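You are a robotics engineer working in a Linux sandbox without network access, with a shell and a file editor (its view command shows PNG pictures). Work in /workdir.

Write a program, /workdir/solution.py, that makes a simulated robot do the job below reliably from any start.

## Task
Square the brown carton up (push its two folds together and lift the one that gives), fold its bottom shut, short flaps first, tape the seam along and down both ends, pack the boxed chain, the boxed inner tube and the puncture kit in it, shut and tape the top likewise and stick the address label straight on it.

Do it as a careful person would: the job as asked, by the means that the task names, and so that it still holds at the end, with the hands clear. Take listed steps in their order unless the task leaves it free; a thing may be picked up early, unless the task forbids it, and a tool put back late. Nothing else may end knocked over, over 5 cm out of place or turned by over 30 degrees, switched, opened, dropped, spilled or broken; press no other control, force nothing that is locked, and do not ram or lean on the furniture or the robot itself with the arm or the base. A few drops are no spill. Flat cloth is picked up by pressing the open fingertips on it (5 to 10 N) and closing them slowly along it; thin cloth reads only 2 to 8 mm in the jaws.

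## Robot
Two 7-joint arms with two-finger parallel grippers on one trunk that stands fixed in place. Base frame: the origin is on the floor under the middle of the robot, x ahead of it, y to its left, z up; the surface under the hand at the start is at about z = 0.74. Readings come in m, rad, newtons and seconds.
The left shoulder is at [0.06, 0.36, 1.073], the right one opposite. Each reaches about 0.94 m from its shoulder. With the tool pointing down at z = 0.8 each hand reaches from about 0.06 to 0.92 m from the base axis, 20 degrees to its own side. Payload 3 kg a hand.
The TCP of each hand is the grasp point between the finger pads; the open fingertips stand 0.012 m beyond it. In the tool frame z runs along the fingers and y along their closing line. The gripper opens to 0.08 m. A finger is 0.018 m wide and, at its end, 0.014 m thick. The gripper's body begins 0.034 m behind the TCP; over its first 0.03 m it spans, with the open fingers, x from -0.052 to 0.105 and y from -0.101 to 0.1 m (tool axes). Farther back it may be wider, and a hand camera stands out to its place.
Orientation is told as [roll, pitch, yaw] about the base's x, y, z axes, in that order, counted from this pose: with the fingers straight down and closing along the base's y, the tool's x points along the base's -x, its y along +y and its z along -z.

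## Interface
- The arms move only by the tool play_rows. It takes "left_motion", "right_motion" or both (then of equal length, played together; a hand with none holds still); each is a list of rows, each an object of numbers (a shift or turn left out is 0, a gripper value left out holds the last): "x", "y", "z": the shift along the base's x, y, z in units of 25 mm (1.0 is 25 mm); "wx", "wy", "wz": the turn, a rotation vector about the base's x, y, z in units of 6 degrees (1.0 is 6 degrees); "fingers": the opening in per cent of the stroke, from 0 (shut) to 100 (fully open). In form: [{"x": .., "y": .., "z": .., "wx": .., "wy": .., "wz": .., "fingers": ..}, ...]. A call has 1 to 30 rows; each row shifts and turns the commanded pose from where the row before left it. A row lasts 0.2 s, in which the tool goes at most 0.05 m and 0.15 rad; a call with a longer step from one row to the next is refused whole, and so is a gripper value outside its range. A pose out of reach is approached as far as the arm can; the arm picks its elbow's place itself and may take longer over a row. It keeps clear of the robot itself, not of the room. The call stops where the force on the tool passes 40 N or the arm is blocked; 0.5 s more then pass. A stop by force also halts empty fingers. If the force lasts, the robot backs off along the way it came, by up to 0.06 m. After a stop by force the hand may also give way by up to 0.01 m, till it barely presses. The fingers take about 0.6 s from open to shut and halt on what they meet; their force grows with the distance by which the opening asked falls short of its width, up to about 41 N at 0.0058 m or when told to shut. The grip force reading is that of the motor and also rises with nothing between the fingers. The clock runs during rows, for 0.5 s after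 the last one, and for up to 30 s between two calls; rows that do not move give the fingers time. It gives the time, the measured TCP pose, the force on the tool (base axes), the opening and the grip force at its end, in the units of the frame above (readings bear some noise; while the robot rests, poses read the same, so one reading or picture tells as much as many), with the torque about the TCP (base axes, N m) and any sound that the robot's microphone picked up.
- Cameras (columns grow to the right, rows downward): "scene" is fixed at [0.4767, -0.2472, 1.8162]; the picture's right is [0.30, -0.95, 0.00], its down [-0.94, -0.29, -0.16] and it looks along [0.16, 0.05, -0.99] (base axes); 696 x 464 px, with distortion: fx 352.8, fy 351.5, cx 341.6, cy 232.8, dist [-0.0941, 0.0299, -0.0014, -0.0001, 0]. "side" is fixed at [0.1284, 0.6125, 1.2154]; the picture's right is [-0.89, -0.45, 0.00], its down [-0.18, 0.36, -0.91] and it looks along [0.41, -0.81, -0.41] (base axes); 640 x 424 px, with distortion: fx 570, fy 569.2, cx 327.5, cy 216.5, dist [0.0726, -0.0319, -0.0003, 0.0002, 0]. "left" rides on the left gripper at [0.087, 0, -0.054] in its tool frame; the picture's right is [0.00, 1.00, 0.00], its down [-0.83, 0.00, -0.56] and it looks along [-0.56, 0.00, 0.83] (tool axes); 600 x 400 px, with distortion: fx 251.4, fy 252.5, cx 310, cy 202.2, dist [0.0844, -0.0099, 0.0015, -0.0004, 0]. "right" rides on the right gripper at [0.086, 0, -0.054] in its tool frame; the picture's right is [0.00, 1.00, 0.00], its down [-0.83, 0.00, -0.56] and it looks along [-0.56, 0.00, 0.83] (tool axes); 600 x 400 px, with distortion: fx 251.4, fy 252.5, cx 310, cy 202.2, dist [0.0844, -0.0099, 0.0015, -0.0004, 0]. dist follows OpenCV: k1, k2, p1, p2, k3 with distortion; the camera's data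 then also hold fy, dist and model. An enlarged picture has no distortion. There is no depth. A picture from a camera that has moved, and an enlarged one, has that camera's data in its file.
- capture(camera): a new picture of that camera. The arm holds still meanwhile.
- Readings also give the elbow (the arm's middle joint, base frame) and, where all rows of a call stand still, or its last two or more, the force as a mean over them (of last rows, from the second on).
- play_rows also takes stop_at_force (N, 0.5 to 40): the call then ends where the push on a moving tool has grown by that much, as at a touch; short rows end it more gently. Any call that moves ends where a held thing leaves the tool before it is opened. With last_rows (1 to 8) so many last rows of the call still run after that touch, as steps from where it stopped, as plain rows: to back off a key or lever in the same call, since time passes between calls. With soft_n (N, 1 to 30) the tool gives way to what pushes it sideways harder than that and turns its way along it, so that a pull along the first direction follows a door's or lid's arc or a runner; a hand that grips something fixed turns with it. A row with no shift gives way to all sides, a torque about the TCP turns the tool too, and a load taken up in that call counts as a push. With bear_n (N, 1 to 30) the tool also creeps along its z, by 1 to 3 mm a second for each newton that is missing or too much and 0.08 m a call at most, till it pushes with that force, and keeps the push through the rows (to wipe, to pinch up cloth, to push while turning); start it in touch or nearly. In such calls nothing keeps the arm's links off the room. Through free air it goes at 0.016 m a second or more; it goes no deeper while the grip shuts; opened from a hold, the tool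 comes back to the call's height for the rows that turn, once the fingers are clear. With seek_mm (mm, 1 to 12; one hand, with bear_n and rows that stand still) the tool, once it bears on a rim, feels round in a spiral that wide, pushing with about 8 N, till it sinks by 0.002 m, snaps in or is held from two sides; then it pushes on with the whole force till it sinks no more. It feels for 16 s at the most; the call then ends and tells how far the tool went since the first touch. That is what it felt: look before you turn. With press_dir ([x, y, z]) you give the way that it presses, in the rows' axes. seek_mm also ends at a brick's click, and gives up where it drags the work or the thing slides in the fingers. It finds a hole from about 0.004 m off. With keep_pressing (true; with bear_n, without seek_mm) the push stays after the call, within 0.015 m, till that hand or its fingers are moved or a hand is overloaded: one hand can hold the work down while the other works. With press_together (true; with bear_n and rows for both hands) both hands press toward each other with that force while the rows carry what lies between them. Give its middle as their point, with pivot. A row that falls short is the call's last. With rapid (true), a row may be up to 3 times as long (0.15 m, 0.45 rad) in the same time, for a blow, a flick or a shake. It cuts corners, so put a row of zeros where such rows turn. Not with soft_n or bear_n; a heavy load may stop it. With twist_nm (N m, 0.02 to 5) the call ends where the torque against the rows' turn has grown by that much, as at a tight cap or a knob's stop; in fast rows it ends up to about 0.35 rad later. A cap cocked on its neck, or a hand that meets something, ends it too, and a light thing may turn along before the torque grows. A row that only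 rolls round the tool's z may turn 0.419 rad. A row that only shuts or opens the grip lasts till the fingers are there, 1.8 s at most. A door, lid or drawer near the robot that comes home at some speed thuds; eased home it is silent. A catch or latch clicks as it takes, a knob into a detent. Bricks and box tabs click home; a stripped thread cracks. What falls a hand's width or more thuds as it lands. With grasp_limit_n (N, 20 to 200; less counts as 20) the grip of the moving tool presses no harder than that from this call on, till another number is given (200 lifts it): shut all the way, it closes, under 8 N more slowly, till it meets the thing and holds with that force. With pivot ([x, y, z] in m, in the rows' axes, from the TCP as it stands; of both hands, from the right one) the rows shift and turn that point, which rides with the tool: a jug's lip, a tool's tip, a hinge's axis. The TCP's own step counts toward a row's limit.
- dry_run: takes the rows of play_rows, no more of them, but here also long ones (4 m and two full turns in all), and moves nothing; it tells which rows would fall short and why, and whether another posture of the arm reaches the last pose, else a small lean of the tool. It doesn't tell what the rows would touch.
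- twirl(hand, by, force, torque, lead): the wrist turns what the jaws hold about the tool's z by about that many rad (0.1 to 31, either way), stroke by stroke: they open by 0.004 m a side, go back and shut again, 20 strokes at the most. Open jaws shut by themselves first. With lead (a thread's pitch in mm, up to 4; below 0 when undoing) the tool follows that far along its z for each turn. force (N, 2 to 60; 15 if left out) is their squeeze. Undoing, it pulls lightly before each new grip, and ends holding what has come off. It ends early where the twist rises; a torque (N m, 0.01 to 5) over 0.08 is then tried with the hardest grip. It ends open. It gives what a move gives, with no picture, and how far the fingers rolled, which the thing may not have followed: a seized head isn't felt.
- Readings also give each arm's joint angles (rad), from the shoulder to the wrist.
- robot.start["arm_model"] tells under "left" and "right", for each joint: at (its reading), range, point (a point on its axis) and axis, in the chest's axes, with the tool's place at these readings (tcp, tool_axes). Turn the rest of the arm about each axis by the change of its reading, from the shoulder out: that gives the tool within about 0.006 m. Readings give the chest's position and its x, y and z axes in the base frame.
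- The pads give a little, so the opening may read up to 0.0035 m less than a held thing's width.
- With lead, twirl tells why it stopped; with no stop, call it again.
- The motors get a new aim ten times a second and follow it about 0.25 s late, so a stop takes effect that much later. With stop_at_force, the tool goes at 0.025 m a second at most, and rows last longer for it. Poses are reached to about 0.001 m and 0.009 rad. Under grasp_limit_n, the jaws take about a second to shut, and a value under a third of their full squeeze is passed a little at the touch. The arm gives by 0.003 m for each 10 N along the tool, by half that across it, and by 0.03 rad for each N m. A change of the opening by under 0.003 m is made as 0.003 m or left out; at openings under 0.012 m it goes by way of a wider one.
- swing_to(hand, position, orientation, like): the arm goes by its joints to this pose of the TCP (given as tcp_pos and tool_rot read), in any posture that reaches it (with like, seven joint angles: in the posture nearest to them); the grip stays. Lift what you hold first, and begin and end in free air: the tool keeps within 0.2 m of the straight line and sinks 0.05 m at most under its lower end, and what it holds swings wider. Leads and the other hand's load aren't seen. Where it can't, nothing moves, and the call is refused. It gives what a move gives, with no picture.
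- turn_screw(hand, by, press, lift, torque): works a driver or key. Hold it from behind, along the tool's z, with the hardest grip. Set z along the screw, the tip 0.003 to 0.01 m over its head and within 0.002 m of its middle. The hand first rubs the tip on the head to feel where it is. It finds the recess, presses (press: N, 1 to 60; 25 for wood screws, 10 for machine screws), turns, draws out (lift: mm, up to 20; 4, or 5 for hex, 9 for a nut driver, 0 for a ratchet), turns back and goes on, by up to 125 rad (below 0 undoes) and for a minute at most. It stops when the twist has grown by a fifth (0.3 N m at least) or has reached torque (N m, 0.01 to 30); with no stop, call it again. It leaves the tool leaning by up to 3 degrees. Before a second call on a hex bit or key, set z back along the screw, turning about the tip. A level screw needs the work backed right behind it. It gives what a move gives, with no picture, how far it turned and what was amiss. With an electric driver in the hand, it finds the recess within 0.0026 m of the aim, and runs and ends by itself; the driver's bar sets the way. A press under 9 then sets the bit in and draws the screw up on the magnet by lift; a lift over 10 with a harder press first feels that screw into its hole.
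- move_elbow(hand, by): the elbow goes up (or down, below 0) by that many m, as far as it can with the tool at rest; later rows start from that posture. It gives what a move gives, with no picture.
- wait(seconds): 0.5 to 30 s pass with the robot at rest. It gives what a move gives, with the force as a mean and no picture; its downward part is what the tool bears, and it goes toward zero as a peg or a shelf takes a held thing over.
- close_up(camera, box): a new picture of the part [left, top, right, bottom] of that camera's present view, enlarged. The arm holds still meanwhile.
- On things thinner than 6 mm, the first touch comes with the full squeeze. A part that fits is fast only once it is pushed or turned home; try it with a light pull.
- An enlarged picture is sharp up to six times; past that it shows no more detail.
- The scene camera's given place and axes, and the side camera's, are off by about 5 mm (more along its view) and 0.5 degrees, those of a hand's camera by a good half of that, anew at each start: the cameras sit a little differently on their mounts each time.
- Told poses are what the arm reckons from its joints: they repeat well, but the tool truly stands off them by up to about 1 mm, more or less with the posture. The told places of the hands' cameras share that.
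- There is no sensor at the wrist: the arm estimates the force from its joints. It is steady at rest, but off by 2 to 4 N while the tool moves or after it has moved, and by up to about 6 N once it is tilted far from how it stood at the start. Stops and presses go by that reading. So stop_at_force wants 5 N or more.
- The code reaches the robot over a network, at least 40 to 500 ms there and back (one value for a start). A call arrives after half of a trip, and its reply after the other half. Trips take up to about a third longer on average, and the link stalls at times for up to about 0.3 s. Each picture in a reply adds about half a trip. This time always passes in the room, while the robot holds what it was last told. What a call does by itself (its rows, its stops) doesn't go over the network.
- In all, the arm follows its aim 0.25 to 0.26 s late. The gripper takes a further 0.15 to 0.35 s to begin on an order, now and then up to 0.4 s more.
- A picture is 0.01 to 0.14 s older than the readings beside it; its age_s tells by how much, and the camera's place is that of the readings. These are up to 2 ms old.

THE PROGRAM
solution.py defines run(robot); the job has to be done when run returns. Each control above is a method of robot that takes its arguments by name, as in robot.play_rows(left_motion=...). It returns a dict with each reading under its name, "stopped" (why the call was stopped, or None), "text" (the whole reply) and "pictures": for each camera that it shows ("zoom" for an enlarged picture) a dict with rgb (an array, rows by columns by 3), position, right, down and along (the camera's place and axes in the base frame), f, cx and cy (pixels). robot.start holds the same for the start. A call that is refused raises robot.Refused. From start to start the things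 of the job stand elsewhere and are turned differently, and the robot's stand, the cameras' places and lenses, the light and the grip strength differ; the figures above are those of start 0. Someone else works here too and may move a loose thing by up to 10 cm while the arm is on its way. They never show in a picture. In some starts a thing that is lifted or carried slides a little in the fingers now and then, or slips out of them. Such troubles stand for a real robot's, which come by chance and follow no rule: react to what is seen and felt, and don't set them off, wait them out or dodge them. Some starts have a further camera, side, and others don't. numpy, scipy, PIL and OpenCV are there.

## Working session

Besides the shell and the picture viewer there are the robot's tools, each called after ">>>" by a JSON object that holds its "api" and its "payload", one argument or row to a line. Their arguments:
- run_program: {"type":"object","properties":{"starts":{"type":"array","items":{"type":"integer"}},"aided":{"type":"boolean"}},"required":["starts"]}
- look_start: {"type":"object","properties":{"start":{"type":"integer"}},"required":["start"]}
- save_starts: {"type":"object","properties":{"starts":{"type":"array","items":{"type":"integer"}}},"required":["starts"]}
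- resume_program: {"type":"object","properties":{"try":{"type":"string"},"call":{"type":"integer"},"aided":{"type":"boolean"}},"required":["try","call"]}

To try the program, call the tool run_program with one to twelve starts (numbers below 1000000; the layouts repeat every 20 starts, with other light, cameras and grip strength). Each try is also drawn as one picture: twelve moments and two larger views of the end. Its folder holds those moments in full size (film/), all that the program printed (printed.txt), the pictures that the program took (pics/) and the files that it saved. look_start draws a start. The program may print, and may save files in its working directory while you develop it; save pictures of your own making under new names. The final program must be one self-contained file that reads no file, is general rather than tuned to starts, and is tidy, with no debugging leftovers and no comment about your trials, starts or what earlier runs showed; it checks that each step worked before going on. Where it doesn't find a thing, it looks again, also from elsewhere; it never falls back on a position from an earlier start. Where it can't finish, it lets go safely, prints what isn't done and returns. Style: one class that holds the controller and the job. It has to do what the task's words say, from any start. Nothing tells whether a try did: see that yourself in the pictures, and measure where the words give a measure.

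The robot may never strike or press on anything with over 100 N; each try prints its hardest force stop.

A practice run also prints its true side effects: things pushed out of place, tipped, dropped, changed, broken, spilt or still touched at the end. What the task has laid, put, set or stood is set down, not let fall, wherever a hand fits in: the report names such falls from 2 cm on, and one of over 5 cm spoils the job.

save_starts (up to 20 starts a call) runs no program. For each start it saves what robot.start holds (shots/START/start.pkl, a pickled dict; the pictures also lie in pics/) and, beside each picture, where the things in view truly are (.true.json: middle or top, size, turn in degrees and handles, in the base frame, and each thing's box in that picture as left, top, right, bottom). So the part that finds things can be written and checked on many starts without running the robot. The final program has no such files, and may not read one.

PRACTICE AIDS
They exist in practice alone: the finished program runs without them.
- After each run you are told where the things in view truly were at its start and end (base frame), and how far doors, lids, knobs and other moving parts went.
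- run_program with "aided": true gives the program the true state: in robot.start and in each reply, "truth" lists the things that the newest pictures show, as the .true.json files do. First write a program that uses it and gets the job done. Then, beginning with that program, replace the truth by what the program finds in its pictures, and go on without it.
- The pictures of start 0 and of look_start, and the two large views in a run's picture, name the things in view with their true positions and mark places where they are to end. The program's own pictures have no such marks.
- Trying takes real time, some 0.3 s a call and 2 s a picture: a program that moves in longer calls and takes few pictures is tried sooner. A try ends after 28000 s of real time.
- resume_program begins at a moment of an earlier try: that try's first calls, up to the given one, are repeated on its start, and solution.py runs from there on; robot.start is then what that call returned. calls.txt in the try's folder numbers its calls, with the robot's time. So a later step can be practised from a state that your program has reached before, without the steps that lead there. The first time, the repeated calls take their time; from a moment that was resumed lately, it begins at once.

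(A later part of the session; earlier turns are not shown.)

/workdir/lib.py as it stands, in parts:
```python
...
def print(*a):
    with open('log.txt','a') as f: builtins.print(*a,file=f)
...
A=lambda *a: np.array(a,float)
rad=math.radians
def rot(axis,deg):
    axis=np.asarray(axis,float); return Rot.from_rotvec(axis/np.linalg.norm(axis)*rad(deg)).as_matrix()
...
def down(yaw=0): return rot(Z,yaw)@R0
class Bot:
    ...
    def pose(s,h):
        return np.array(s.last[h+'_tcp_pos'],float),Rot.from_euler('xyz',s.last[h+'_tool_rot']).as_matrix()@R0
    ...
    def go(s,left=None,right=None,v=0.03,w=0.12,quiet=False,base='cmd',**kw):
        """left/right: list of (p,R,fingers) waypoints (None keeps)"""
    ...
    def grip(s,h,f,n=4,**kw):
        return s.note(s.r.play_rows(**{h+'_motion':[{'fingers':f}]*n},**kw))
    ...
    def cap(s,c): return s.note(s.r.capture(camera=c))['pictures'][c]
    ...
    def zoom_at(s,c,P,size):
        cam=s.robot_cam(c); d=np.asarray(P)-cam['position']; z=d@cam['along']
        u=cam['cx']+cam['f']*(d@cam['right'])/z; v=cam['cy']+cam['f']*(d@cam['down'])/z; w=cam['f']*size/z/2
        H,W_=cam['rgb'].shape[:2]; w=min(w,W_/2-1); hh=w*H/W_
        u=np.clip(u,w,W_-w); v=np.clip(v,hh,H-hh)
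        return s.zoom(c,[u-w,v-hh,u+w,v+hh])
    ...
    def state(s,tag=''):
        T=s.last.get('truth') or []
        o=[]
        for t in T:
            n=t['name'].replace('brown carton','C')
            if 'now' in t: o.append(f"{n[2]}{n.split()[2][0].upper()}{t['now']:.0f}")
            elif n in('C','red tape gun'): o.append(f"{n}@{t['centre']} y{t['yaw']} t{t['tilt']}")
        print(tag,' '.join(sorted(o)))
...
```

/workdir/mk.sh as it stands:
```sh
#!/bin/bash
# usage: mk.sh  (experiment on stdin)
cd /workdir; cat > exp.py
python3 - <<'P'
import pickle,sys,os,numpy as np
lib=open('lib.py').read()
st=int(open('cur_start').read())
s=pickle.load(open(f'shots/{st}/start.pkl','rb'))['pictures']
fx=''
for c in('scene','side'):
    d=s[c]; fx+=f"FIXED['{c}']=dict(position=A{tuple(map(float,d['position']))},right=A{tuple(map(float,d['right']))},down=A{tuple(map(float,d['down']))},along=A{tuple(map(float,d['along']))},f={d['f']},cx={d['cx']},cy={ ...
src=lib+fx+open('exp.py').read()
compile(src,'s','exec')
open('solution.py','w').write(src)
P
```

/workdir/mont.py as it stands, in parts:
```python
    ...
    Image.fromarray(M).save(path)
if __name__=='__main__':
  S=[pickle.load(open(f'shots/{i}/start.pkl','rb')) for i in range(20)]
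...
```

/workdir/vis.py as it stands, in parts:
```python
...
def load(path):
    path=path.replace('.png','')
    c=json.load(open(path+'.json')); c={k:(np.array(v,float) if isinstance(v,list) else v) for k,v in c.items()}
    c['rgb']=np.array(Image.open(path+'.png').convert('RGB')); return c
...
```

```bash
cd /workdir && for r in 009 016 020 022 023 025 026 028 029 030; do echo "=== $r"; sed -n '/^def run/,$p' runs/${r}_start14/solution.py; done
```

```text
=== 009
def run(robot):
    b=Bot(robot)
    b.go(right=(A(.35,-.5,1.0),down(45)),left=(A(.35,.4,1.0),down(-45)),quiet=True)
    b.cap('scene'); b.state()
    t=b.truth['brown carton']; c=np.array(t['centre']); c[2]=.74; yaw=t['yaw']; u=rot(Z,yaw)@X; v=np.cross(Z,u)
    P=c+u*.075
    b.go(right=(P+Z*.05,down(yaw+90),100),quiet=True)
    b.go(right=(P+Z*.015,),v=.005,stop_at_force=6); b.state()
    b.go(right=(b.pose('right')[0]-Z*.003,),v=.005); b.state()
    b.go(right=(b.pose('right')[0]-u*.036-v*.06,),v=.005,bear_n=8); b.state()
    b.go(right=(b.pose('right')[0]+Z*.08,),quiet=True); b.state()
    t=b.truth['brown carton']; c=np.array(t['centre']); c[2]=.74; yaw=t['yaw']; u=rot(Z,yaw)@X; v=np.cross(Z,u)
    L=c-u*.11; Rf=c+u*.26; H=c+u*.11
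    RL=rot(v,-5)@down(yaw); RR=rot(v,5)@down(yaw+180)
    tipL=lambda P,R=RL:(P-R@A(-.009,0,.012),R)   # inner lower corner of the finger
    tipR=lambda P,R=RR:(P-R@A(-.009,0,.012),R)
    b.go(left=tipL(L-u*.008+Z*.1)+(60,),right=tipR(Rf+u*.008+Z*.1)+(60,),quiet=True)
    b.go(left=tipL(L-u*.008+Z*.003),right=tipR(Rf+u*.008+Z*.003),v=.015)
    b.go(left=tipL(L-u*.002+Z*.003),v=.005)
    b.go(right=tipR(Rf-u*.015+Z*.003),v=.003,stop_at_force=12); b.state()
    b.zoom_at('side',c+u*.07,0.5)
    for a in (3,6,10,20,35,50):
        b.go(right=tipR(H+(u*math.cos(rad(a))+Z*math.sin(rad(a)))*.15-u*0.002+Z*0.0),v=.01); b.state(a)
    b.zoom_at('side',c+u*.07,0.5)
    b.go(right=(b.pose('right')[0]+u*.06,),v=.01); b.state('rel')
    b.note(robot.wait(seconds=3)); b.state('3s')
=== 016
def run(robot):
    b=Bot(robot); b.state()
    yaw=-85; u=rot(Z,yaw)@X; v=np.cross(Z,u)
    def tipL(P,t=8): R=rot(v,-t)@down(yaw); return (P-R@A(-.009,0,.012),R)
    def tipR(P,t=8): R=rot(v,t)@down(yaw+180); return (P-R@A(-.009,0,.012),R)
    b.go(right=(b.pose('right')[0]+u*.02,),v=.005,quiet=True)
    b.go(left=(b.pose('left')[0]+u*.01,),v=.005,quiet=True)
    t=b.truth['brown carton']; c=np.array(t['centre']); c[2]=.74
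    L=c-u*.11; Rf=c+u*.26; zl,zr=.0045,.0095
    b.go(left=tipL(L-u*.006+Z*zl),right=tipR(Rf+u*.008+Z*zr),v=.005,quiet=True,base='meas')
    b.go(left=tipL(L+u*.001+Z*zl),v=.005)
    b.go(right=tipR(Rf-u*.015+Z*zr),v=.002,stop_at_force=8,quiet=True); b.state()
    edge=lambda h:b.pose(h)[0]+b.pose(h)[1]@A(-.009,0,.012)
    A0=edge('left'); C0=edge('right'); print('span',(C0-A0)@u)
    gap=(C0-A0)@u-.37
    e=lambda a:u*math.cos(rad(a))+Z*math.sin(rad(a))
    def cfg(th,al,tl,pre,sh):
        Ap=A0+u*sh+Z*(.22*math.sin(rad(al))); Cp=Ap+.22*e(-al)+.15*e(th-al); d=unit(Cp-Ap)
        return tipL(Ap,tl),tipR(Cp+d*(gap-pre),max(8,al-40))
    def play(L,tag):
        W=[cfg(*x) for x in L]; r=b.go(left=[w[0] for w in W],right=[w[1] for w in W],v=.01,w=.06,quiet=True)
        b.state(f"{tag} {r['left_force']} {r['right_force']}")
    play([(2,0,8,.008,0),(4,0,8,.012,0),(6,0,8,.014,0)],6)
    play([(8,0,8,.014,0),(10,0,8,.012,0)],10)
    play([(15,0,8,.005,0.002),(25,0,8,.003,.005)],25)
    def path(a,b_,als=[0,5,22,42,55]):
        o=[]
        for th in np.linspace(a,b_,int(abs(a-b_)/5)+1)[1:]:
            al=np.interp(th,[25,50,90,125,150],als); o.append((th,al,max(8,th-al-90+45),np.interp(th,[25,50],[.003,0]),np.interp(th,[25,90,125,150],[.005,.06,.10,.13])))
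        return o
    play(path(25,125),125)
    play(path(125,150),150); b.zoom_at('side',c+u*.07+Z*.1,0.6)
    play(path(150,110,[0,0,8,40,55]),110)
    play(path(110,90,[0,0,8,40,55]),90)
    b.go(left=(b.cmd['left'][0]-u*.03+Z*.02,),right=(b.cmd['right'][0]+u*.03,),v=.005,quiet=True); b.state('rel')
    b.zoom_at('side',c+u*.07+Z*.1,0.6)
    b.note(robot.wait(seconds=10)); b.state('10s')
=== 020
def run(robot):
    b=Bot(robot); b.state()
    t=b.truth['brown carton']; yaw=t['yaw']; u=rot(Z,yaw)@X; v=np.cross(Z,u)
    c=np.array(t['centre']); c[2]=.74+.079; c=c+u*.012   # tube centre
    F0=np.column_stack([u,v,Z])
    def hands(c,F,half,ph=35,off=A(0,0,.035),f=70):
        o={}
        for h,s in(('left',-1),('right',1)):
            R=rot(X,ph)@rot(Y,s*45)@down(0 if s<0 else 180)
            P=off+X*s*half
            o[h]=(c+F@(P-R@A(-.009,0,.012)),F@R,f)
        return o
    H=hands(c+u*.006,F0,.114+.03)
    b.go(left=(b.pose('left')[0]+Z*.05-u*.02,),right=(b.pose('right')[0]+Z*.05+u*.02,),quiet=True)
    b.go(**H)
    b.go(**hands(c+u*.003,F0,.114-.004),v=.005); b.state('sq')
    W=[]
    for a in np.linspace(0,90,10):
        cc=c.copy(); cc[2]=.74+.079*math.cos(rad(a))+.1205*math.sin(rad(a))+.012
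        W.append(hands(cc,rot(u,-a)@F0,.110))
    b.go(left=[w['left'] for w in W[:6]],right=[w['right'] for w in W[:6]],v=.015,w=.08); b.state('mid'); b.zoom_at('side',c+Z*.05,.6)
    b.go(left=[w['left'] for w in W[6:]],right=[w['right'] for w in W[6:]],v=.015,w=.08); b.state('end')
    cc[2]=.74+.121; F1=rot(u,-90)@F0
    b.go(**hands(cc,F1,.110),v=.004); b.state('down'); b.zoom_at('side',c+Z*.05,.6)
    b.go(**hands(cc,F1,.15),v=.008); b.cap('scene'); b.state('rel')
    for k,t in b.truth.items():
        if 'carton' in k: print(k,t.get('centre'),t.get('pivot'),t.get('now'))
=== 022
def run(robot):
    b=Bot(robot); b.state()
    yaw=-85; u=rot(Z,yaw)@X; v=np.cross(Z,u); c=A(.5165,-.1475,0)
    def push(s,th,r,off=0,t=0):
        inw=-s*u; hinge=c+s*u*.112+Z*.903
        e=Z*math.cos(rad(th))+inw*math.sin(rad(th)); n=-inw*math.cos(rad(th))+Z*math.sin(rad(th))
        R=rot(u,-t)@down(yaw+90)
        tip=hinge+e*r+n*(.002+off)   # outer-lower edge of inner finger (inner-lower when past 90)
        return (tip-inw*(.054 if th<=90 else .054-min(.014,(th-90)/15*.014))-R@A(0,0,.012),R,100)
    b.go(left=(b.pose('left')[0]+Z*.15-u*.03,),right=(b.pose('right')[0]+Z*.15+u*.03,),quiet=True)
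    b.swing('left',*push(-1,0,.1,.06)[:2],like=[0,.5,0,2,0,.7,0])
    b.swing('right',*push(1,0,.1,.06)[:2],like=[0,.5,0,2,0,.7,0])
    def arc(ths,r,off=0,t=0):
        rr=b.go(left=[push(-1,a,r,off,t) for a in ths],right=[push(1,a,r,off,t) for a in ths],v=.012,quiet=True); b.state(f"{ths[-1]} {rr['left_force']} {rr['right_force']}")
    arc([0],.05,.03); arc([0],.05,.002); arc([15],.05);arc([30],.05); arc([15,0],.05,.005)
    arc([15,30,45,60],.04); arc([45,30,15],.04,.005)
    arc([30,45,60,75,90],.03);b.zoom_at('side',c+Z*.92,.5);  arc([75,60,45,30],.03,.005)
    arc([45,60,75,90],.03); b.note(robot.wait(seconds=10)); arc([75,60,45,30],.03,.005)
    arc([45,60,75,90,105,120],.032); arc([135],.035);b.zoom_at('side',c+Z*.92,.5); arc([120,105,90,75,60,45],.03,.005)
    b.zoom_at('side',c+Z*.92,.5)
    b.note(robot.wait(seconds=10)); b.state()
=== 023
def run(robot):
    b=Bot(robot); b.state()
    yaw=-87; u=rot(Z,yaw)@X; v=np.cross(Z,u); c=A(.5185,-.1495,0)
    def push(s,th,r,off=0,t=0):
        inw=-s*u; hinge=c+s*u*.112+Z*.903
        e=Z*math.cos(rad(th))+inw*math.sin(rad(th)); n=-inw*math.cos(rad(th))+Z*math.sin(rad(th))
        R=rot(u,-t)@down(yaw+90)
        tip=hinge+e*r+n*(.002+off)   # outer-lower edge of inner finger (inner-lower when past 90)
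        return (tip-inw*(.054 if th<=90 else .054-min(.014,(th-90)/15*.014))-R@A(0,0,.012),R,100)
    def arc(ths,r,off=0,t=0):
        rr=b.go(left=[push(-1,a,r,off,t) for a in ths],right=[push(1,a,r,off,t) for a in ths],v=.012,quiet=True); b.state(f"{ths[-1]} {rr['left_force']} {rr['right_force']}")
    arc([140],.037); arc([147],.04); arc([153],.04)
    b.note(robot.wait(seconds=8)); b.state()
    arc([135,120,105,90,75,60],.03,.005)
    b.note(robot.wait(seconds=5)); b.state()
    b.go(left=(b.pose('left')[0]+Z*.11,),right=(b.pose('right')[0]+Z*.11,),quiet=True)
    b.cap('scene'); b.state();b.zoom_at('side',c+Z*.92,.4);b.zoom_at('scene',c+Z*.92,.4)
=== 025
def run(robot):
    b=Bot(robot); b.state()
    yaw=-87; u=rot(Z,yaw)@X; v=np.cross(Z,u); c=A(.5185,-.1495,0)

    b.go(left=(A(.5,.25,1.05),down(-80)),right=(c+v*.077+Z*1.03,down(yaw+180),50),quiet=True)
    b.go(right=(c+v*.077+Z*.968,),v=.015,quiet=True); r=b.grip('right',0); b.state(r['right_finger_gap'])
    c1=A(.60,-.10,0); W=[]
    for k in np.linspace(0,1,7):
        Q=rot(Z,-83*k); W.append((c+(c1-c)*k+Q@v*.077+Z*(.976 if 0<k<1 else .969),Q@down(yaw+180)))
    b.go(right=[(c+v*.077+Z*.976,)]+W[1:-1]+[(W[-1][0]+Z*.007,W[-1][1])],w=.1); b.state('carry')
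    b.go(right=W[-1],quiet=True); b.grip('right',50); b.go(right=(W[-1][0]+Z*.06,),quiet=True); b.cap('scene'); b.state('yawed')
    c=(np.array(b.truth['brown carton back wall']['centre'])+b.truth['brown carton']['centre'])/2; c[2]=0; print(c)
    yaw=b.truth['brown carton']['yaw']+180; d=rot(Z,yaw)@X; n_=np.cross(Z,d)
    def push(s,th,r,off=0,t=32):
        inw=-s*n_; hinge=c+s*n_*.077+Z*.907
        e=Z*math.cos(rad(th))+inw*math.sin(rad(th)); n=-inw*math.cos(rad(th))+Z*math.sin(rad(th))
        R=rot(d,-s*t)@down(yaw-s*90)
        sup=.009*(abs(n@R[:,0])+abs(n@R[:,2]))
        return (hinge+e*r+n*(.002+sup+off)-R@A(0,0,.003),R,100)
    def arc(ths,r,off=0):
        rr=b.go(left=[push(1,a,r,off) for a in ths],right=[push(-1,a,r,off) for a in ths],v=.012,quiet=True); b.state(f"{ths[-1]} {rr['left_force']} {rr['right_force']}")
    b.go(left=push(1,0,.14,.04),right=push(-1,0,.14,.04))
    arc([0],.055,.03); arc([0],.055); arc([10,20],.055); arc([30,45],.052); arc([60,75],.05); arc([85],.05); arc([92],.05); b.note(robot.wait(seconds=10)); b.zoom_at("side",c+Z*.9,.4); arc([75,60,45,30],.05,.005)
    b.zoom_at('side',c+Z*.9,.4)
=== 026
def run(robot):
    b=Bot(robot); b.state()
    c=A(.606,-.1025,0); yaw=10; d=rot(Z,yaw)@X; n=np.cross(Z,d); top=.909
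    b.go(left=(b.pose('left')[0]+Z*.06+n*.03,),right=(b.pose('right')[0]+Z*.06-n*.03,),quiet=True)
    Rl=rot(n,-30)@down(yaw); hold=lambda z:(c-d*.06+Z*z-Rl@A(.009,0,.012),Rl,80)
    b.go(right=(A(.5,-.5,1.0),down(-90)),quiet=True) if 0 else b.swing('right',A(.5,-.48,1.0),down(-90),like=[0,0,0,2.3,0,.8,1.4])
    b.go(left=hold(top+.08)); b.go(left=hold(top+.045),quiet=True); b.go(left=hold(top-.005),v=.008); b.state('held')
    b.cap('right'); g=b.truth['red tape gun']
    gy=g['yaw']; u=rot(Z,gy)@X; v=np.cross(Z,u); o=A(*g['centre'][:2],.74); G=np.column_stack([u,v,Z])
    P=o+G@A(-.04,-.0178,.027); R=down(gy)
    b.go(right=(P+Z*.1,R,60),quiet=True); b.go(right=(P,R,60),v=.015); b.grip('right',0,5)
    b.go(right=(P+Z*.25,R),v=.02,quiet=True)
    Rg=G.T@R; pg=G.T@(P-o)-A(.1418,-.0481,.029)
    def hand(s,z,psi):
        Gw=rot(n,psi)@np.column_stack([-Z,d,-n]); return c+d*s+Z*z+Gw@pg,Gw@Rg
    p,R2=hand(.16,top+.03,15)
    b.go(right=[(A(.65,-.35,1.12),Slerp([0,1],Rot.from_matrix([R,R2]))(.5).as_matrix()),(p,R2)])
    b.go(right=hand(.14,top-.05,15)); b.zoom_at('scene',c+d*.12+Z*.9,.3)
    def st(tag):
        r=b.note(robot.wait(seconds=.5)); b.state(f"{tag} {r['right_force']} {r['right_torque']} L{r['left_force']} {[t for t in r['truth'] if 'tape' in t['name'] and 'gun' not in t['name']]}")
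    st('air')
    b.go(right=hand(.122,top-.05,15),v=.004); st('press')
    b.go(right=hand(.122,top-.003,15),v=.006); st('up')
    b.go(right=[hand(.112+.010*math.cos(a),top-.002+.012*math.sin(a),15) for a in np.radians([30,60,90])],v=.004); st('corner')
    b.go(right=hand(.04,top+.010,15),v=.008); st('top'); b.zoom_at('scene',c+d*.1+Z*.9,.3); b.zoom_at('side',c+d*.1+Z*.9,.3)
=== 028
def run(robot):
    b=Bot(robot); top=.909; c=A(.6045,-.103,0)
    hand,d,n=gunhand(c,10)
    b.go(right=(b.pose('right')[0]+Z*.02,),quiet=True)
    b.go(right=[hand(.06,top+.03,0),hand(.14,top+.03,0),hand(.14,top-.05,0)])
    gst(b,'air')
    b.go(right=hand(.120,top-.05,0),v=.004); gst(b,'press'); b.zoom_at('scene',c+d*.12+Z*.9,.2)
    b.go(right=hand(.120,top-.003,0),v=.006); gst(b,'up')
    b.go(right=[hand(.112+.008*math.cos(a),top-.002+.009*math.sin(a),0) for a in np.radians([30,60,90])],v=.004); gst(b,'corner')
    b.go(right=hand(.06,top+.007,0),v=.008); gst(b,'top'); b.zoom_at('scene',c+d*.1+Z*.9,.2); b.zoom_at('side',c+d*.1+Z*.9,.2)
    print(b.last['text'])
=== 029
def run(robot):
    b=Bot(robot); top=.909; c=A(.6045,-.103,0)
    hand,d,n=gunhand(c,10); b.cmd['right']=hand(.06,top+.007,0)
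    b.go(right=hand(.0,top+.008,0),v=.01); gst(b,'mid')
    p,R=b.pose('left')
    b.go(left=(p+Z*.03-d*.02,),v=.01,quiet=True); gst(b,'free')
    Rl=rot(d,-40)@down(-80); side=lambda lat,z:(c+n*lat+Z*z-Rl@A(.009,0,.012),Rl,100)
    b.go(left=[(p+Z*.06-d*.03+n*.17,),side(.17,top+.05),side(.06,top+.02)])
    b.go(left=side(.06,top-.005),v=.006); gst(b,'side')
    b.go(right=[hand(-.05,top+.008,-25),hand(-.108,top+.008,-58)],v=.012,w=.08); gst(b,'near'); b.zoom_at('side',c-d*.1+Z*.9,.3)
    b.go(right=[hand(-.111-.009*math.sin(a),top-.002+.009*math.cos(a),-58) for a in np.radians([30,60,90])],v=.004); gst(b,'corner')
    b.go(right=hand(-.120,top-.055,-58),v=.006); gst(b,'down'); b.zoom_at('side',c-d*.1+Z*.9,.3)
    for psi in(-45,-35,-25):
        b.go(right=hand(-.123-(psi+45)*.0003,top-.055,psi),w=.06); gst(b,psi)
    b.zoom_at('side',c-d*.1+Z*.9,.3)
    b.go(right=hand(-.17,top-.055,-25),v=.006); gst(b,'away'); b.zoom_at('side',c-d*.1+Z*.9,.3)
=== 030
def run(robot):
    b=Bot(robot); top=.909; c=A(.6045,-.103,0)
    hand,d,n=gunhand(c,10); b.cmd['right']=hand(-.108,top+.008,-58)
    b.go(right=[hand(-.113,top+.011,-58),hand(-.124,top+.006,-58),hand(-.128,top-.004,-58),hand(-.125,top-.012,-58)],v=.004); gst(b,'corner')
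    b.go(right=hand(-.121,top-.014,-58),v=.004); gst(b,'in')
    b.go(right=hand(-.121,top-.055,-58),v=.006); gst(b,'down')
    for psi in(-45,-35,-25):
        b.go(right=hand(-.123-(psi+45)*.0003,top-.055,psi),w=.06); gst(b,psi)
    b.go(right=hand(-.17,top-.055,-25),v=.006); gst(b,'away')
    b.go(right=[hand(-.17,top+.02,-25),hand(-.12,top+.05,-10,-.2)],quiet=True)
    b.go(left=(b.pose('left')[0]+Z*.05+n*.1,),quiet=True);  gst(b,'off')
    b.zoom_at('scene',c+Z*.9,.4)
    b.go(right=hand(.05,top+.05,-10,-.25),quiet=True); b.zoom_at('side',c+Z*.88,.35)
```

```bash
cd /workdir && ls runs/030_start14 runs/030_start14/film; cat runs/030_start14/printed.txt | head; python3 -c "
from PIL import Image
im=Image.open('start0/pics/000_scene.png').crop((300,270,560,300)).resize((1560,180),Image.LANCZOS); 
b=Image.open('runs/002_start0/pics/001_zoom.png').crop((60,180,560,460)).resize((1500,840),Image.LANCZOS)
o=Image.new('RGB',(1560,1020)); o.paste(im,(0,0)); o.paste(b,(0,180)); o.save('v/a.png')"
```

```text
runs/030_start14:
calls.txt
film
film.png
log.txt
pics
printed.txt
solution.py

runs/030_start14/film:
00_260s.png
01_260s.png
02_275s.png
03_275s.png
04_275s.png
05_290s.png
06_290s.png
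07_305s.png
08_305s.png
09_305s.png
10_316s.png
11_316s.png
```

View /workdir/v/a.png

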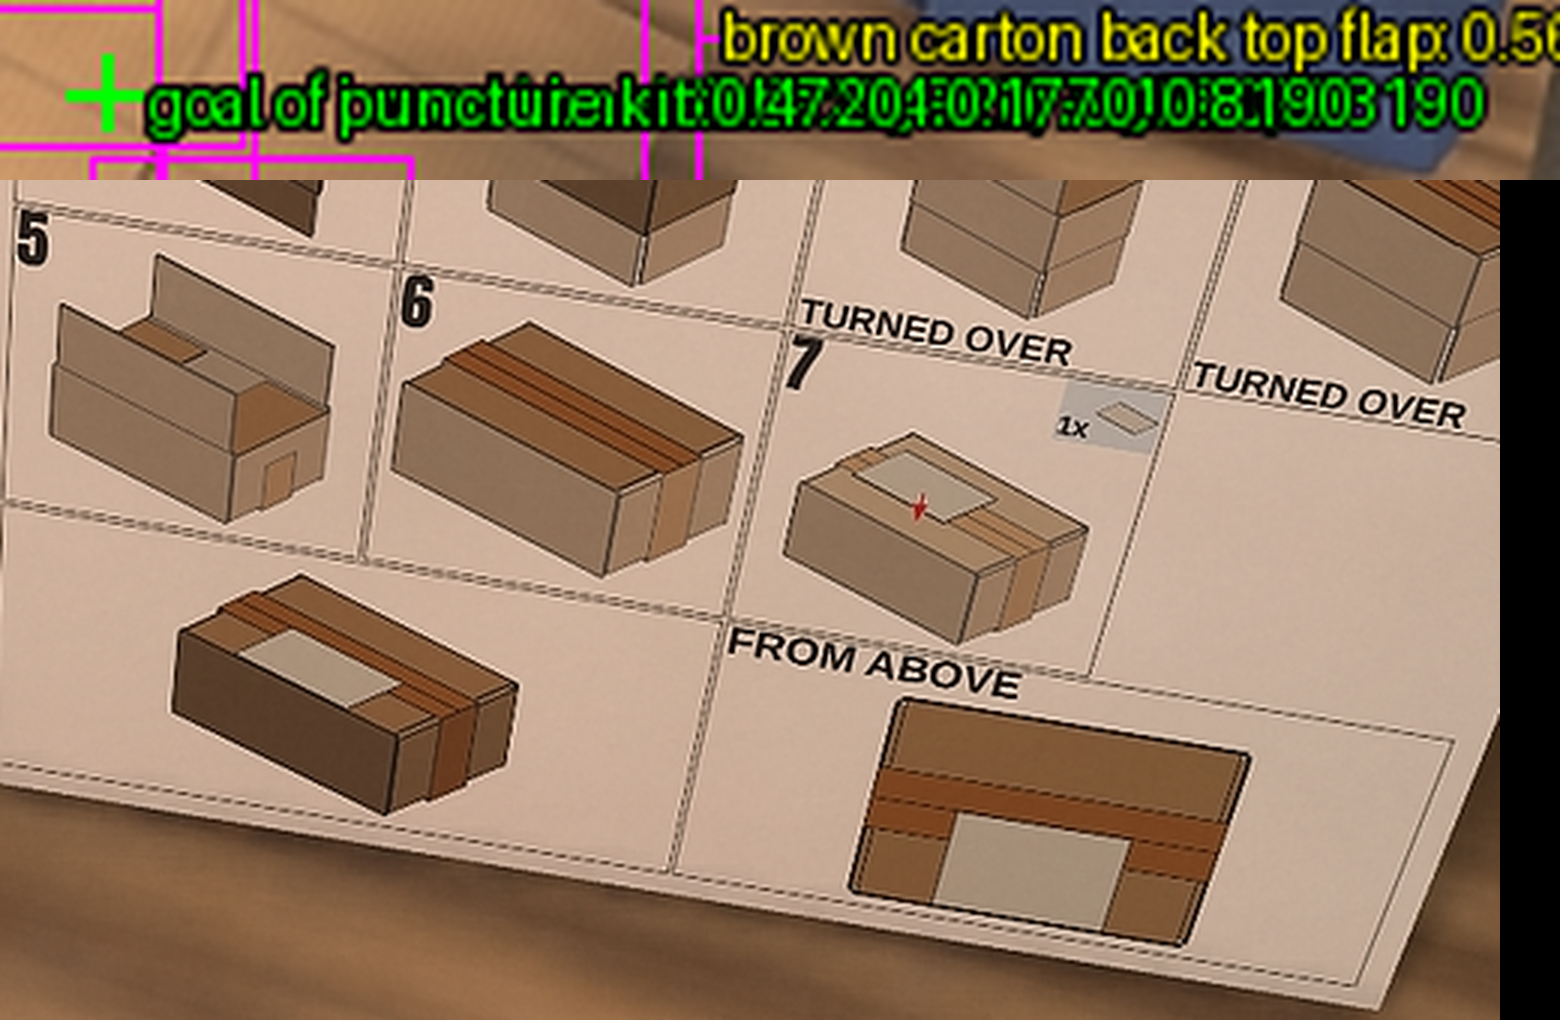

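```bash
cd /workdir && cat > lay.py <<'E'
import json,glob,pickle,numpy as np,cv2
def things(k):
    T={}
    for f in glob.glob(f'/workdir/shots/{k}/pics/*.true.json'):
        for t in json.load(open(f))['things']: T[t['name']]=t
    return T
def rect(t):
    c=np.array(t['centre'][:2]);a=np.radians(t['yaw']);u=np.array([np.cos(a),np.sin(a)]);v=np.array([-u[1],u[0]]);s=t['size']
    return np.array([c+u*s[0]/2*i+v*s[1]/2*j for i,j in((1,1),(1,-1),(-1,-1),(-1,1))])
if __name__=='__main__':
    S=300;ims=[]
    px=lambda P:np.round(np.stack([(0.5-P[:,1])*S,(1.05-P[:,0])*S],1)).astype(np.int32)
    for k in range(20):
        im=np.full((int(.8*S),int(1.3*S),3),255,np.uint8);T=things(k)
        for x in(.4,.6,.8): cv2.line(im,(0,int((1.05-x)*S)),(999,int((1.05-x)*S)),(225,225,225))
        for y in(-.4,-.2,0,.2): cv2.line(im,(int((.5-y)*S),0),(int((.5-y)*S),999),(225,225,225) if y else (150,150,150))
        for n,t in T.items():
            if 'size' in t and 'centre' in t and n!='brown carton':
                cv2.polylines(im,[px(rect(t))],True,(0,0,255) if 'gun' in n else (0,0,0) if 'label' in n else (200,0,0) if 'tray' in n else (0,150,0))
        t=dict(T['brown carton']);a=np.radians(t['yaw']);t['centre']=np.array(t['centre'][:2])+.075*np.array([np.cos(a),np.sin(a)]);t['size']=[.37,.24]
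        cv2.polylines(im,[px(rect(t))],True,(0,120,200));cv2.putText(im,str(k),(5,20),0,.6,(0,0,0));cv2.rectangle(im,(0,0),(im.shape[1]-1,im.shape[0]-1),(0,0,0));ims.append(im)
    cv2.imwrite('v/a.png',np.vstack([np.hstack(ims[i:i+4]) for i in range(0,20,4)]))
E
python3 lay.py; python3 -c "
from lay import *
T=things(14); print(T['red tape gun']); print(sorted(T))"; tail -5 runs/030_start14/calls.txt | cut -c1-200
```

```text
148 311.8 s play_rows
149 313.1 s wait
150 313.4 s close_up
151 315.5 s play_rows
152 315.8 s close_upTraceback (most recent call last):
  File "<string>", line 3, in <module>
    T=things(14); print(T['red tape gun']); print(sorted(T))
                        ~^^^^^^^^^^^^^^^^
KeyError: 'red tape gun'
```

View /workdir/v/a.png

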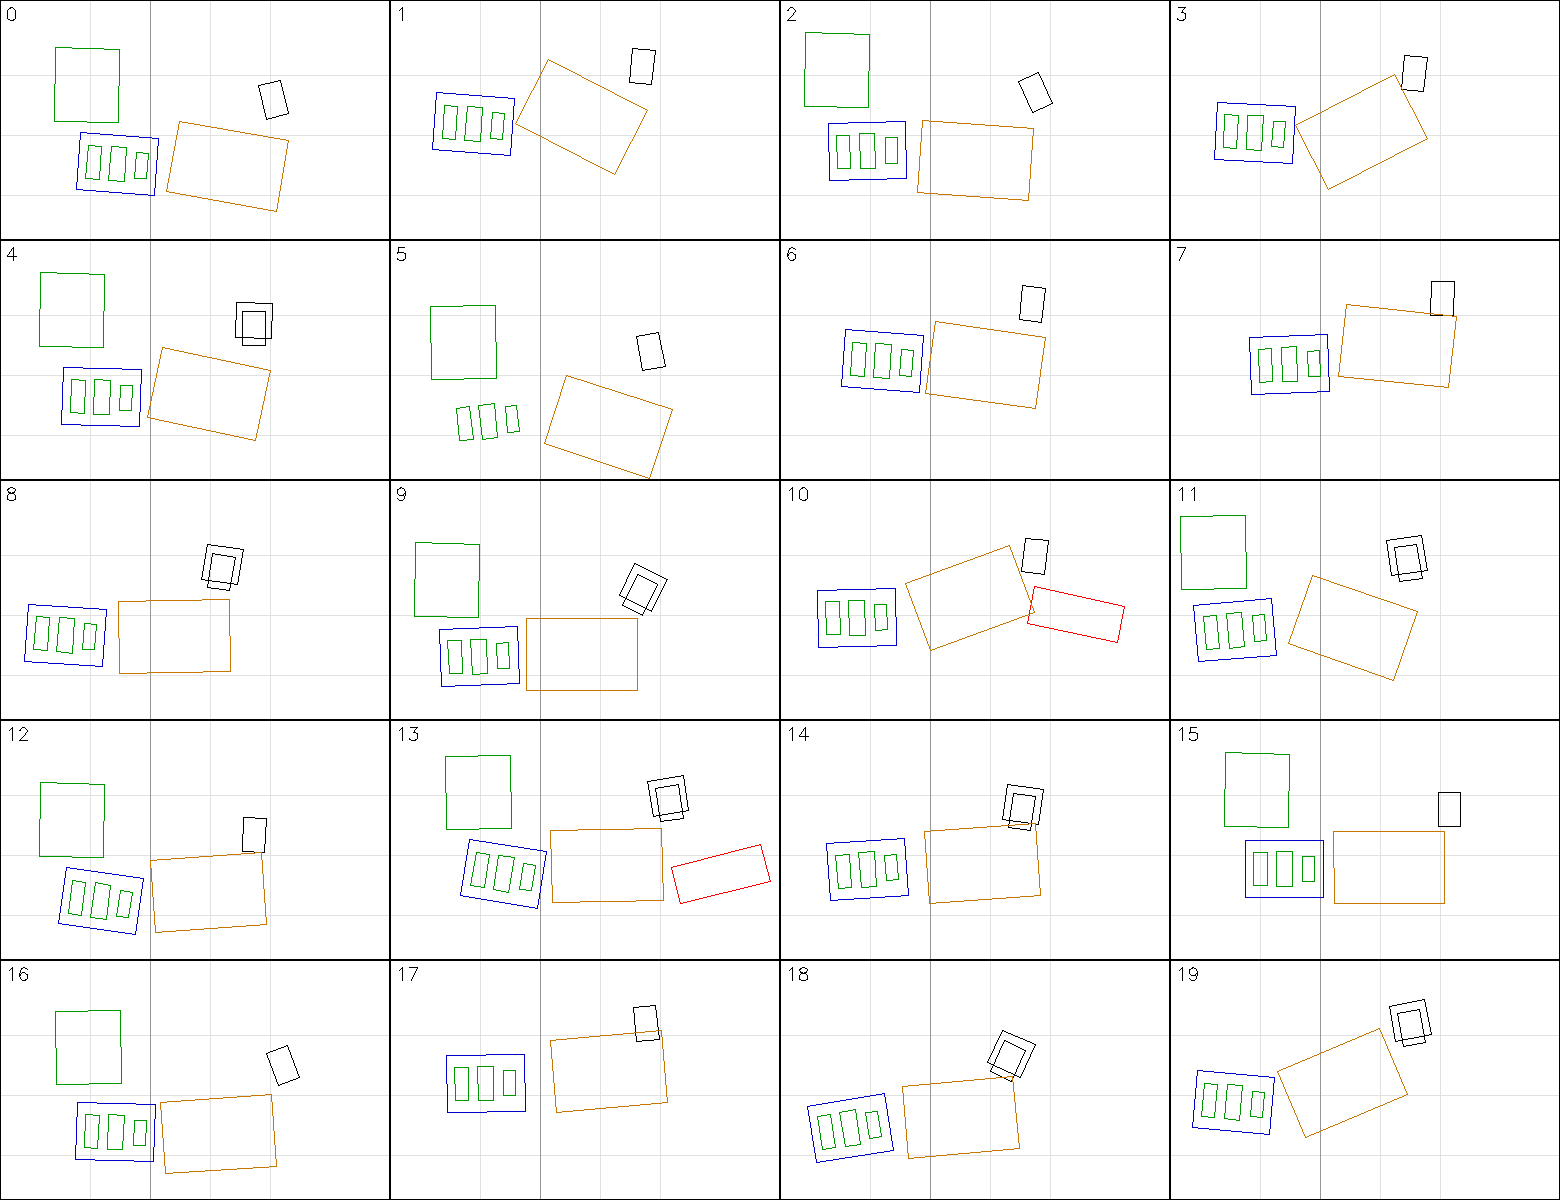

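```bash
cd /workdir && cat runs/026_start14/log.txt | head -8 | cut -c1-220; tail -4 runs/030_start14/log.txt | cut -c1-250
```

```text
 C@[0.596, -0.026, 0.861] y-170.0 t90 bB52 bT0 bW93 fB51 fT1 lB92 lT0 lW87 rB94 rW87
t201 swing r p[0.5002, -0.48, 1.0002] q[-0.18 -0.18 -0.09  2.47 -0.02  0.85  1.32] None
t204 l p[ 0.5488 -0.1128  1.0037] err[ 0.1 -0.2 -0.2] 0.2d F[-1.0, 1.5, -0.2] gap0.0641 q[ 1.2   0.38 -0.4   1.87 -0.48  0.69  1.36]
t208 l p[ 0.5488 -0.1144  0.9243] err[ 0.1 -1.8  5.4] 0.5d F[-0.3, -0.7, 10.1] gap0.0634 q[ 1.19  0.51 -0.4   1.9  -0.51  0.54  1.45]
held C@[0.596, -0.027, 0.861] y-170.0 t90 bB89 bT1 bW93 fB90 fT1 lB92 lW87 rB94 rT-0 rW87
t212 r p[ 0.5314 -0.4733  0.7667] err[-0.5 -0.4 -0.3] 0.2d F[-1.9, 0.5, 0.4] gap0.0479 q[-0.18  0.46 -0.04  2.41  0.08  0.27  1.42]
t223 r p[ 0.8252 -0.0792  1.1062] err[-13.2 -19.7  -0.6] 3.0d F[-2.2, -2.0, -4.2] gap0.022 q[0.03 1.27 0.26 0.42 1.26 1.6  1.72]
t224 r p[ 0.806  -0.0825  1.027 ] err[-12.7 -19.5   0.2] 3.0d F[-0.2, -3.5, -2.6] gap0.022 q[-0.08  1.11  0.37  0.89  1.19  1.5   1.44]
t305 r p[ 0.3899 -0.1381  1.0304] err[ 1.8  1.  -1.2] 0.5d F[-1.8, -3.4, -3.6] gap0.022 q[-0.35 -0.09  0.38  2.69  1.47  1.67  0.08]
away F [-1.8, -3.3, -3.6] T [-0.13, 0.54, -0.65] L [0.2, 0.8, 18.8] gap 0.022 C [0.597, -0.026, 0.861] -170.0 [90.4, 90.3, 1.5] [] []
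t312 l p[0.581  0.0567 0.964 ] err[ 0.4 -0.3 -9.3] 0.3d F[0.0, 1.0, 1.0] gap0.0799 q[-0.32  0.28  0.82  2.22  0.91  0.45 -1.75]
off F [-2.9, -3.8, -3.8] T [-0.24, 0.58, -0.81] L [-0.3, 1.3, 0.7] gap 0.022 C [0.595, -0.02, 0.861] -171.0 [90.4, 90.3, 1.3] [] []
```

```bash
cd /workdir && ./mk.sh <<'E'
def run(robot):
    b=Bot(robot); b.state()
    P=A(.5319,-.4729,.767); R=down(-94)
    b.go(right=[(P+Z*.3+X*.03,Slerp([0,1],Rot.from_matrix([b.pose('right')[1],R]))(.7).as_matrix()),(P+Z*.15,R),(P+Z*.015,R)])
    b.go(right=(P-Z*.006,R),v=.004,stop_at_force=6); b.state('down')
    b.grip('right',60); b.go(right=(P+Z*.2,R),quiet=True); b.state('free')
    b.go(left=(A(.5,.3,1.05),down(-45)),quiet=True)
    b.cap('scene'); b.state()
    c=(np.array(b.truth['brown carton back wall']['centre'])+b.truth['brown carton']['centre'])/2; c[2]=0; print(c)
    yaw=b.truth['brown carton']['yaw']+180; F0=rot(Z,yaw); d,n=F0[:,0],F0[:,1]
    def hands(g,ph,half,be=41,f=70):
        o={}
        for h,s in(('left',1),('right',-1)):
            R=rot(Y,-ph)@rot(X,-s*be)@down(-s*90)
            o[h]=(g+F0@(Y*s*half-R@A(-.009,0,.012)),F0@R,f)
        return o
    def turn(c,hl,hh,off,ph0,shift):
        # c bounding centre on table, hl half length along d, hh half height, off grip offset (d,z) from the bounding centre
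        def at(a,lift,half,sh):
            Q=rot(n,a); cc=c+d*sh+Z*(.74+hh*math.cos(rad(a))+hl*math.sin(rad(a))+lift)
            return hands(cc+Q@(d*off[0]+Z*off[1]),ph0-a,half)
        H=at(0,.1,.079+.04,0); b.go(**H)
        b.go(**at(0,0,.079+.02,0),quiet=True); b.go(**at(0,0,.079-.004,0),v=.005); b.state('sq')
        W=[at(a,.012,.075,shift*a/90) for a in np.linspace(0,90,10)]
        b.go(left=[w['left'] for w in W[:6]],right=[w['right'] for w in W[:6]],v=.015,w=.08); b.state('mid')
        b.go(left=[w['left'] for w in W[6:]],right=[w['right'] for w in W[6:]],v=.015,w=.08); b.state('end')
        b.go(**at(90,0,.075,shift),v=.004); b.state('down'); b.zoom_at('side',c+Z*.86,.6)
        b.go(**at(90,0,.079+.025,shift),v=.008); b.state('rel')
        return c+d*shift
    c=turn(c,.114,.0845,(0,.0375),60,-.0)
    c=turn(c,.0845,.114,(.0095,0),70,0)
    b.go(left=(b.pose('left')[0]+Z*.15+n*.05,),right=(b.pose('right')[0]+Z*.15-n*.05,),quiet=True)
    b.cap('scene'); b.state();b.zoom_at('side',c+Z*.84,.4);b.zoom_at('scene',c+Z*.84,.4)
    for k,t in b.truth.items():
        if 'carton' in k: print(k,t.get('centre'),t.get('pivot'),t.get('now'))
E
```

```text
(no output)
```

>>> {"api": "resume_program", "payload": {
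  "try": "030_start14",
  "call": 152,
  "aided": true
}}

```text
start 14: the program ran to its end; ended at 366 s after 26 calls; force stops 0; side effects: none; picture: runs/031_start14/film.png
truly, at the start (base frame, m): brown carton middle [0.569, -0.099, 0.742], turned -86.0 degrees; boxed chain middle [0.553, 0.209, 0.757], turned 4.0 degrees; brown carton inside top [0.53, -0.102, 0.819], turned -86.0 degrees; boxed inner tube middle [0.547, 0.289, 0.766], turned 4.0 degrees; puncture kit middle [0.56, 0.129, 0.756], turned 4.0 degrees; address label middle [0.744, -0.305, 0.815], turned -98.0 degrees; brown carton back wall middle [0.579, -0.249, 0.751], turned to 178.0 degrees (shut 90.0, open 0.0); brown carton back top flap middle [0.663, -0.244, 0.751], turned to 0.0 degrees (shut 90.0, open 0.0); brown carton right wall middle [0.581, -0.284, 0.744], turned to 2.0 degrees (shut 90.0, open 0.0); brown carton right top flap middle [0.661, -0.279, 0.744], turned to 0.0 degrees (shut 90.0, open 0.0); brown carton back bottom flap middle [0.495, -0.254, 0.751], turned to 0.0 degrees (shut 90.0, open 0.0); order tray middle [0.553, 0.209, 0.747], turned -86.0 degrees; brown carton right bottom flap middle [0.501, -0.289, 0.744], turned to -0.0 degrees (shut 90.0, open 0.0); label feeder middle [0.769, -0.309, 0.777], turned -98.0 degrees; brown carton front top flap middle [0.653, -0.094, 0.742], turned to 0.0 degrees (shut 90.0, open 0.0); brown carton left wall middle [0.567, -0.064, 0.749], turned to 2.0 degrees (shut 90.0, open 0.0)
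truly, at the end (base frame, m): brown carton middle [0.595, -0.02, 0.861], turned -171.0 degrees; boxed chain middle [0.553, 0.209, 0.757], turned 4.0 degrees; brown carton inside top [0.607, -0.096, 0.901], turned -171.0 degrees; boxed inner tube middle [0.547, 0.289, 0.766], turned 4.0 degrees; puncture kit middle [0.56, 0.129, 0.756], turned 4.0 degrees; address label middle [0.744, -0.305, 0.815], turned -98.0 degrees; red tape gun middle [0.546, -0.515, 0.769], turned -94.0 degrees; brown carton back bottom flap middle [0.607, -0.135, 0.907], turned to 90.3 degrees (shut 90.0, open 0.0); brown carton back wall middle [0.613, -0.173, 0.861], turned to 92.5 degrees (shut 90.0, open 0.0); brown carton right bottom flap middle [0.531, -0.11, 0.901], turned to 93.6 degrees (shut 90.0, open 0.0)
truly, parts that move: brown carton back wall turns from 90 (shut) to 0 (open) degrees: 178 at the start, 92.5 to 178 on the way, 92.5 at the end; brown carton back top flap turns from 90 (shut) to 0 (open) degrees: 0 at the start, 0 to 0.6 on the way, 0.6 at the end; brown carton right wall turns from 90 (shut) to 0 (open) degrees: 2 at the start, 2 to 87.5 on the way, 87.5 at the end; brown carton right top flap turns from 90 (shut) to 0 (open) degrees: 0 at the start, 0 to 0 on the way, -0 at the end; brown carton back bottom flap turns from 90 (shut) to 0 (open) degrees: 0 at the start, 0 to 90.4 on the way, 90.3 at the end; brown carton right bottom flap turns from 90 (shut) to 0 (open) degrees: -0 at the start, -0 to 93.9 on the way, 93.6 at the end; brown carton front top flap turns from 90 (shut) to 0 (open) degrees: 0 at the start, 0 to 1.7 on the way, 1.3 at the end; brown carton left wall turns from 90 (shut) to 0 (open) degrees: 2 at the start, 2 to 87.5 on the way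, 87.5 at the end
```

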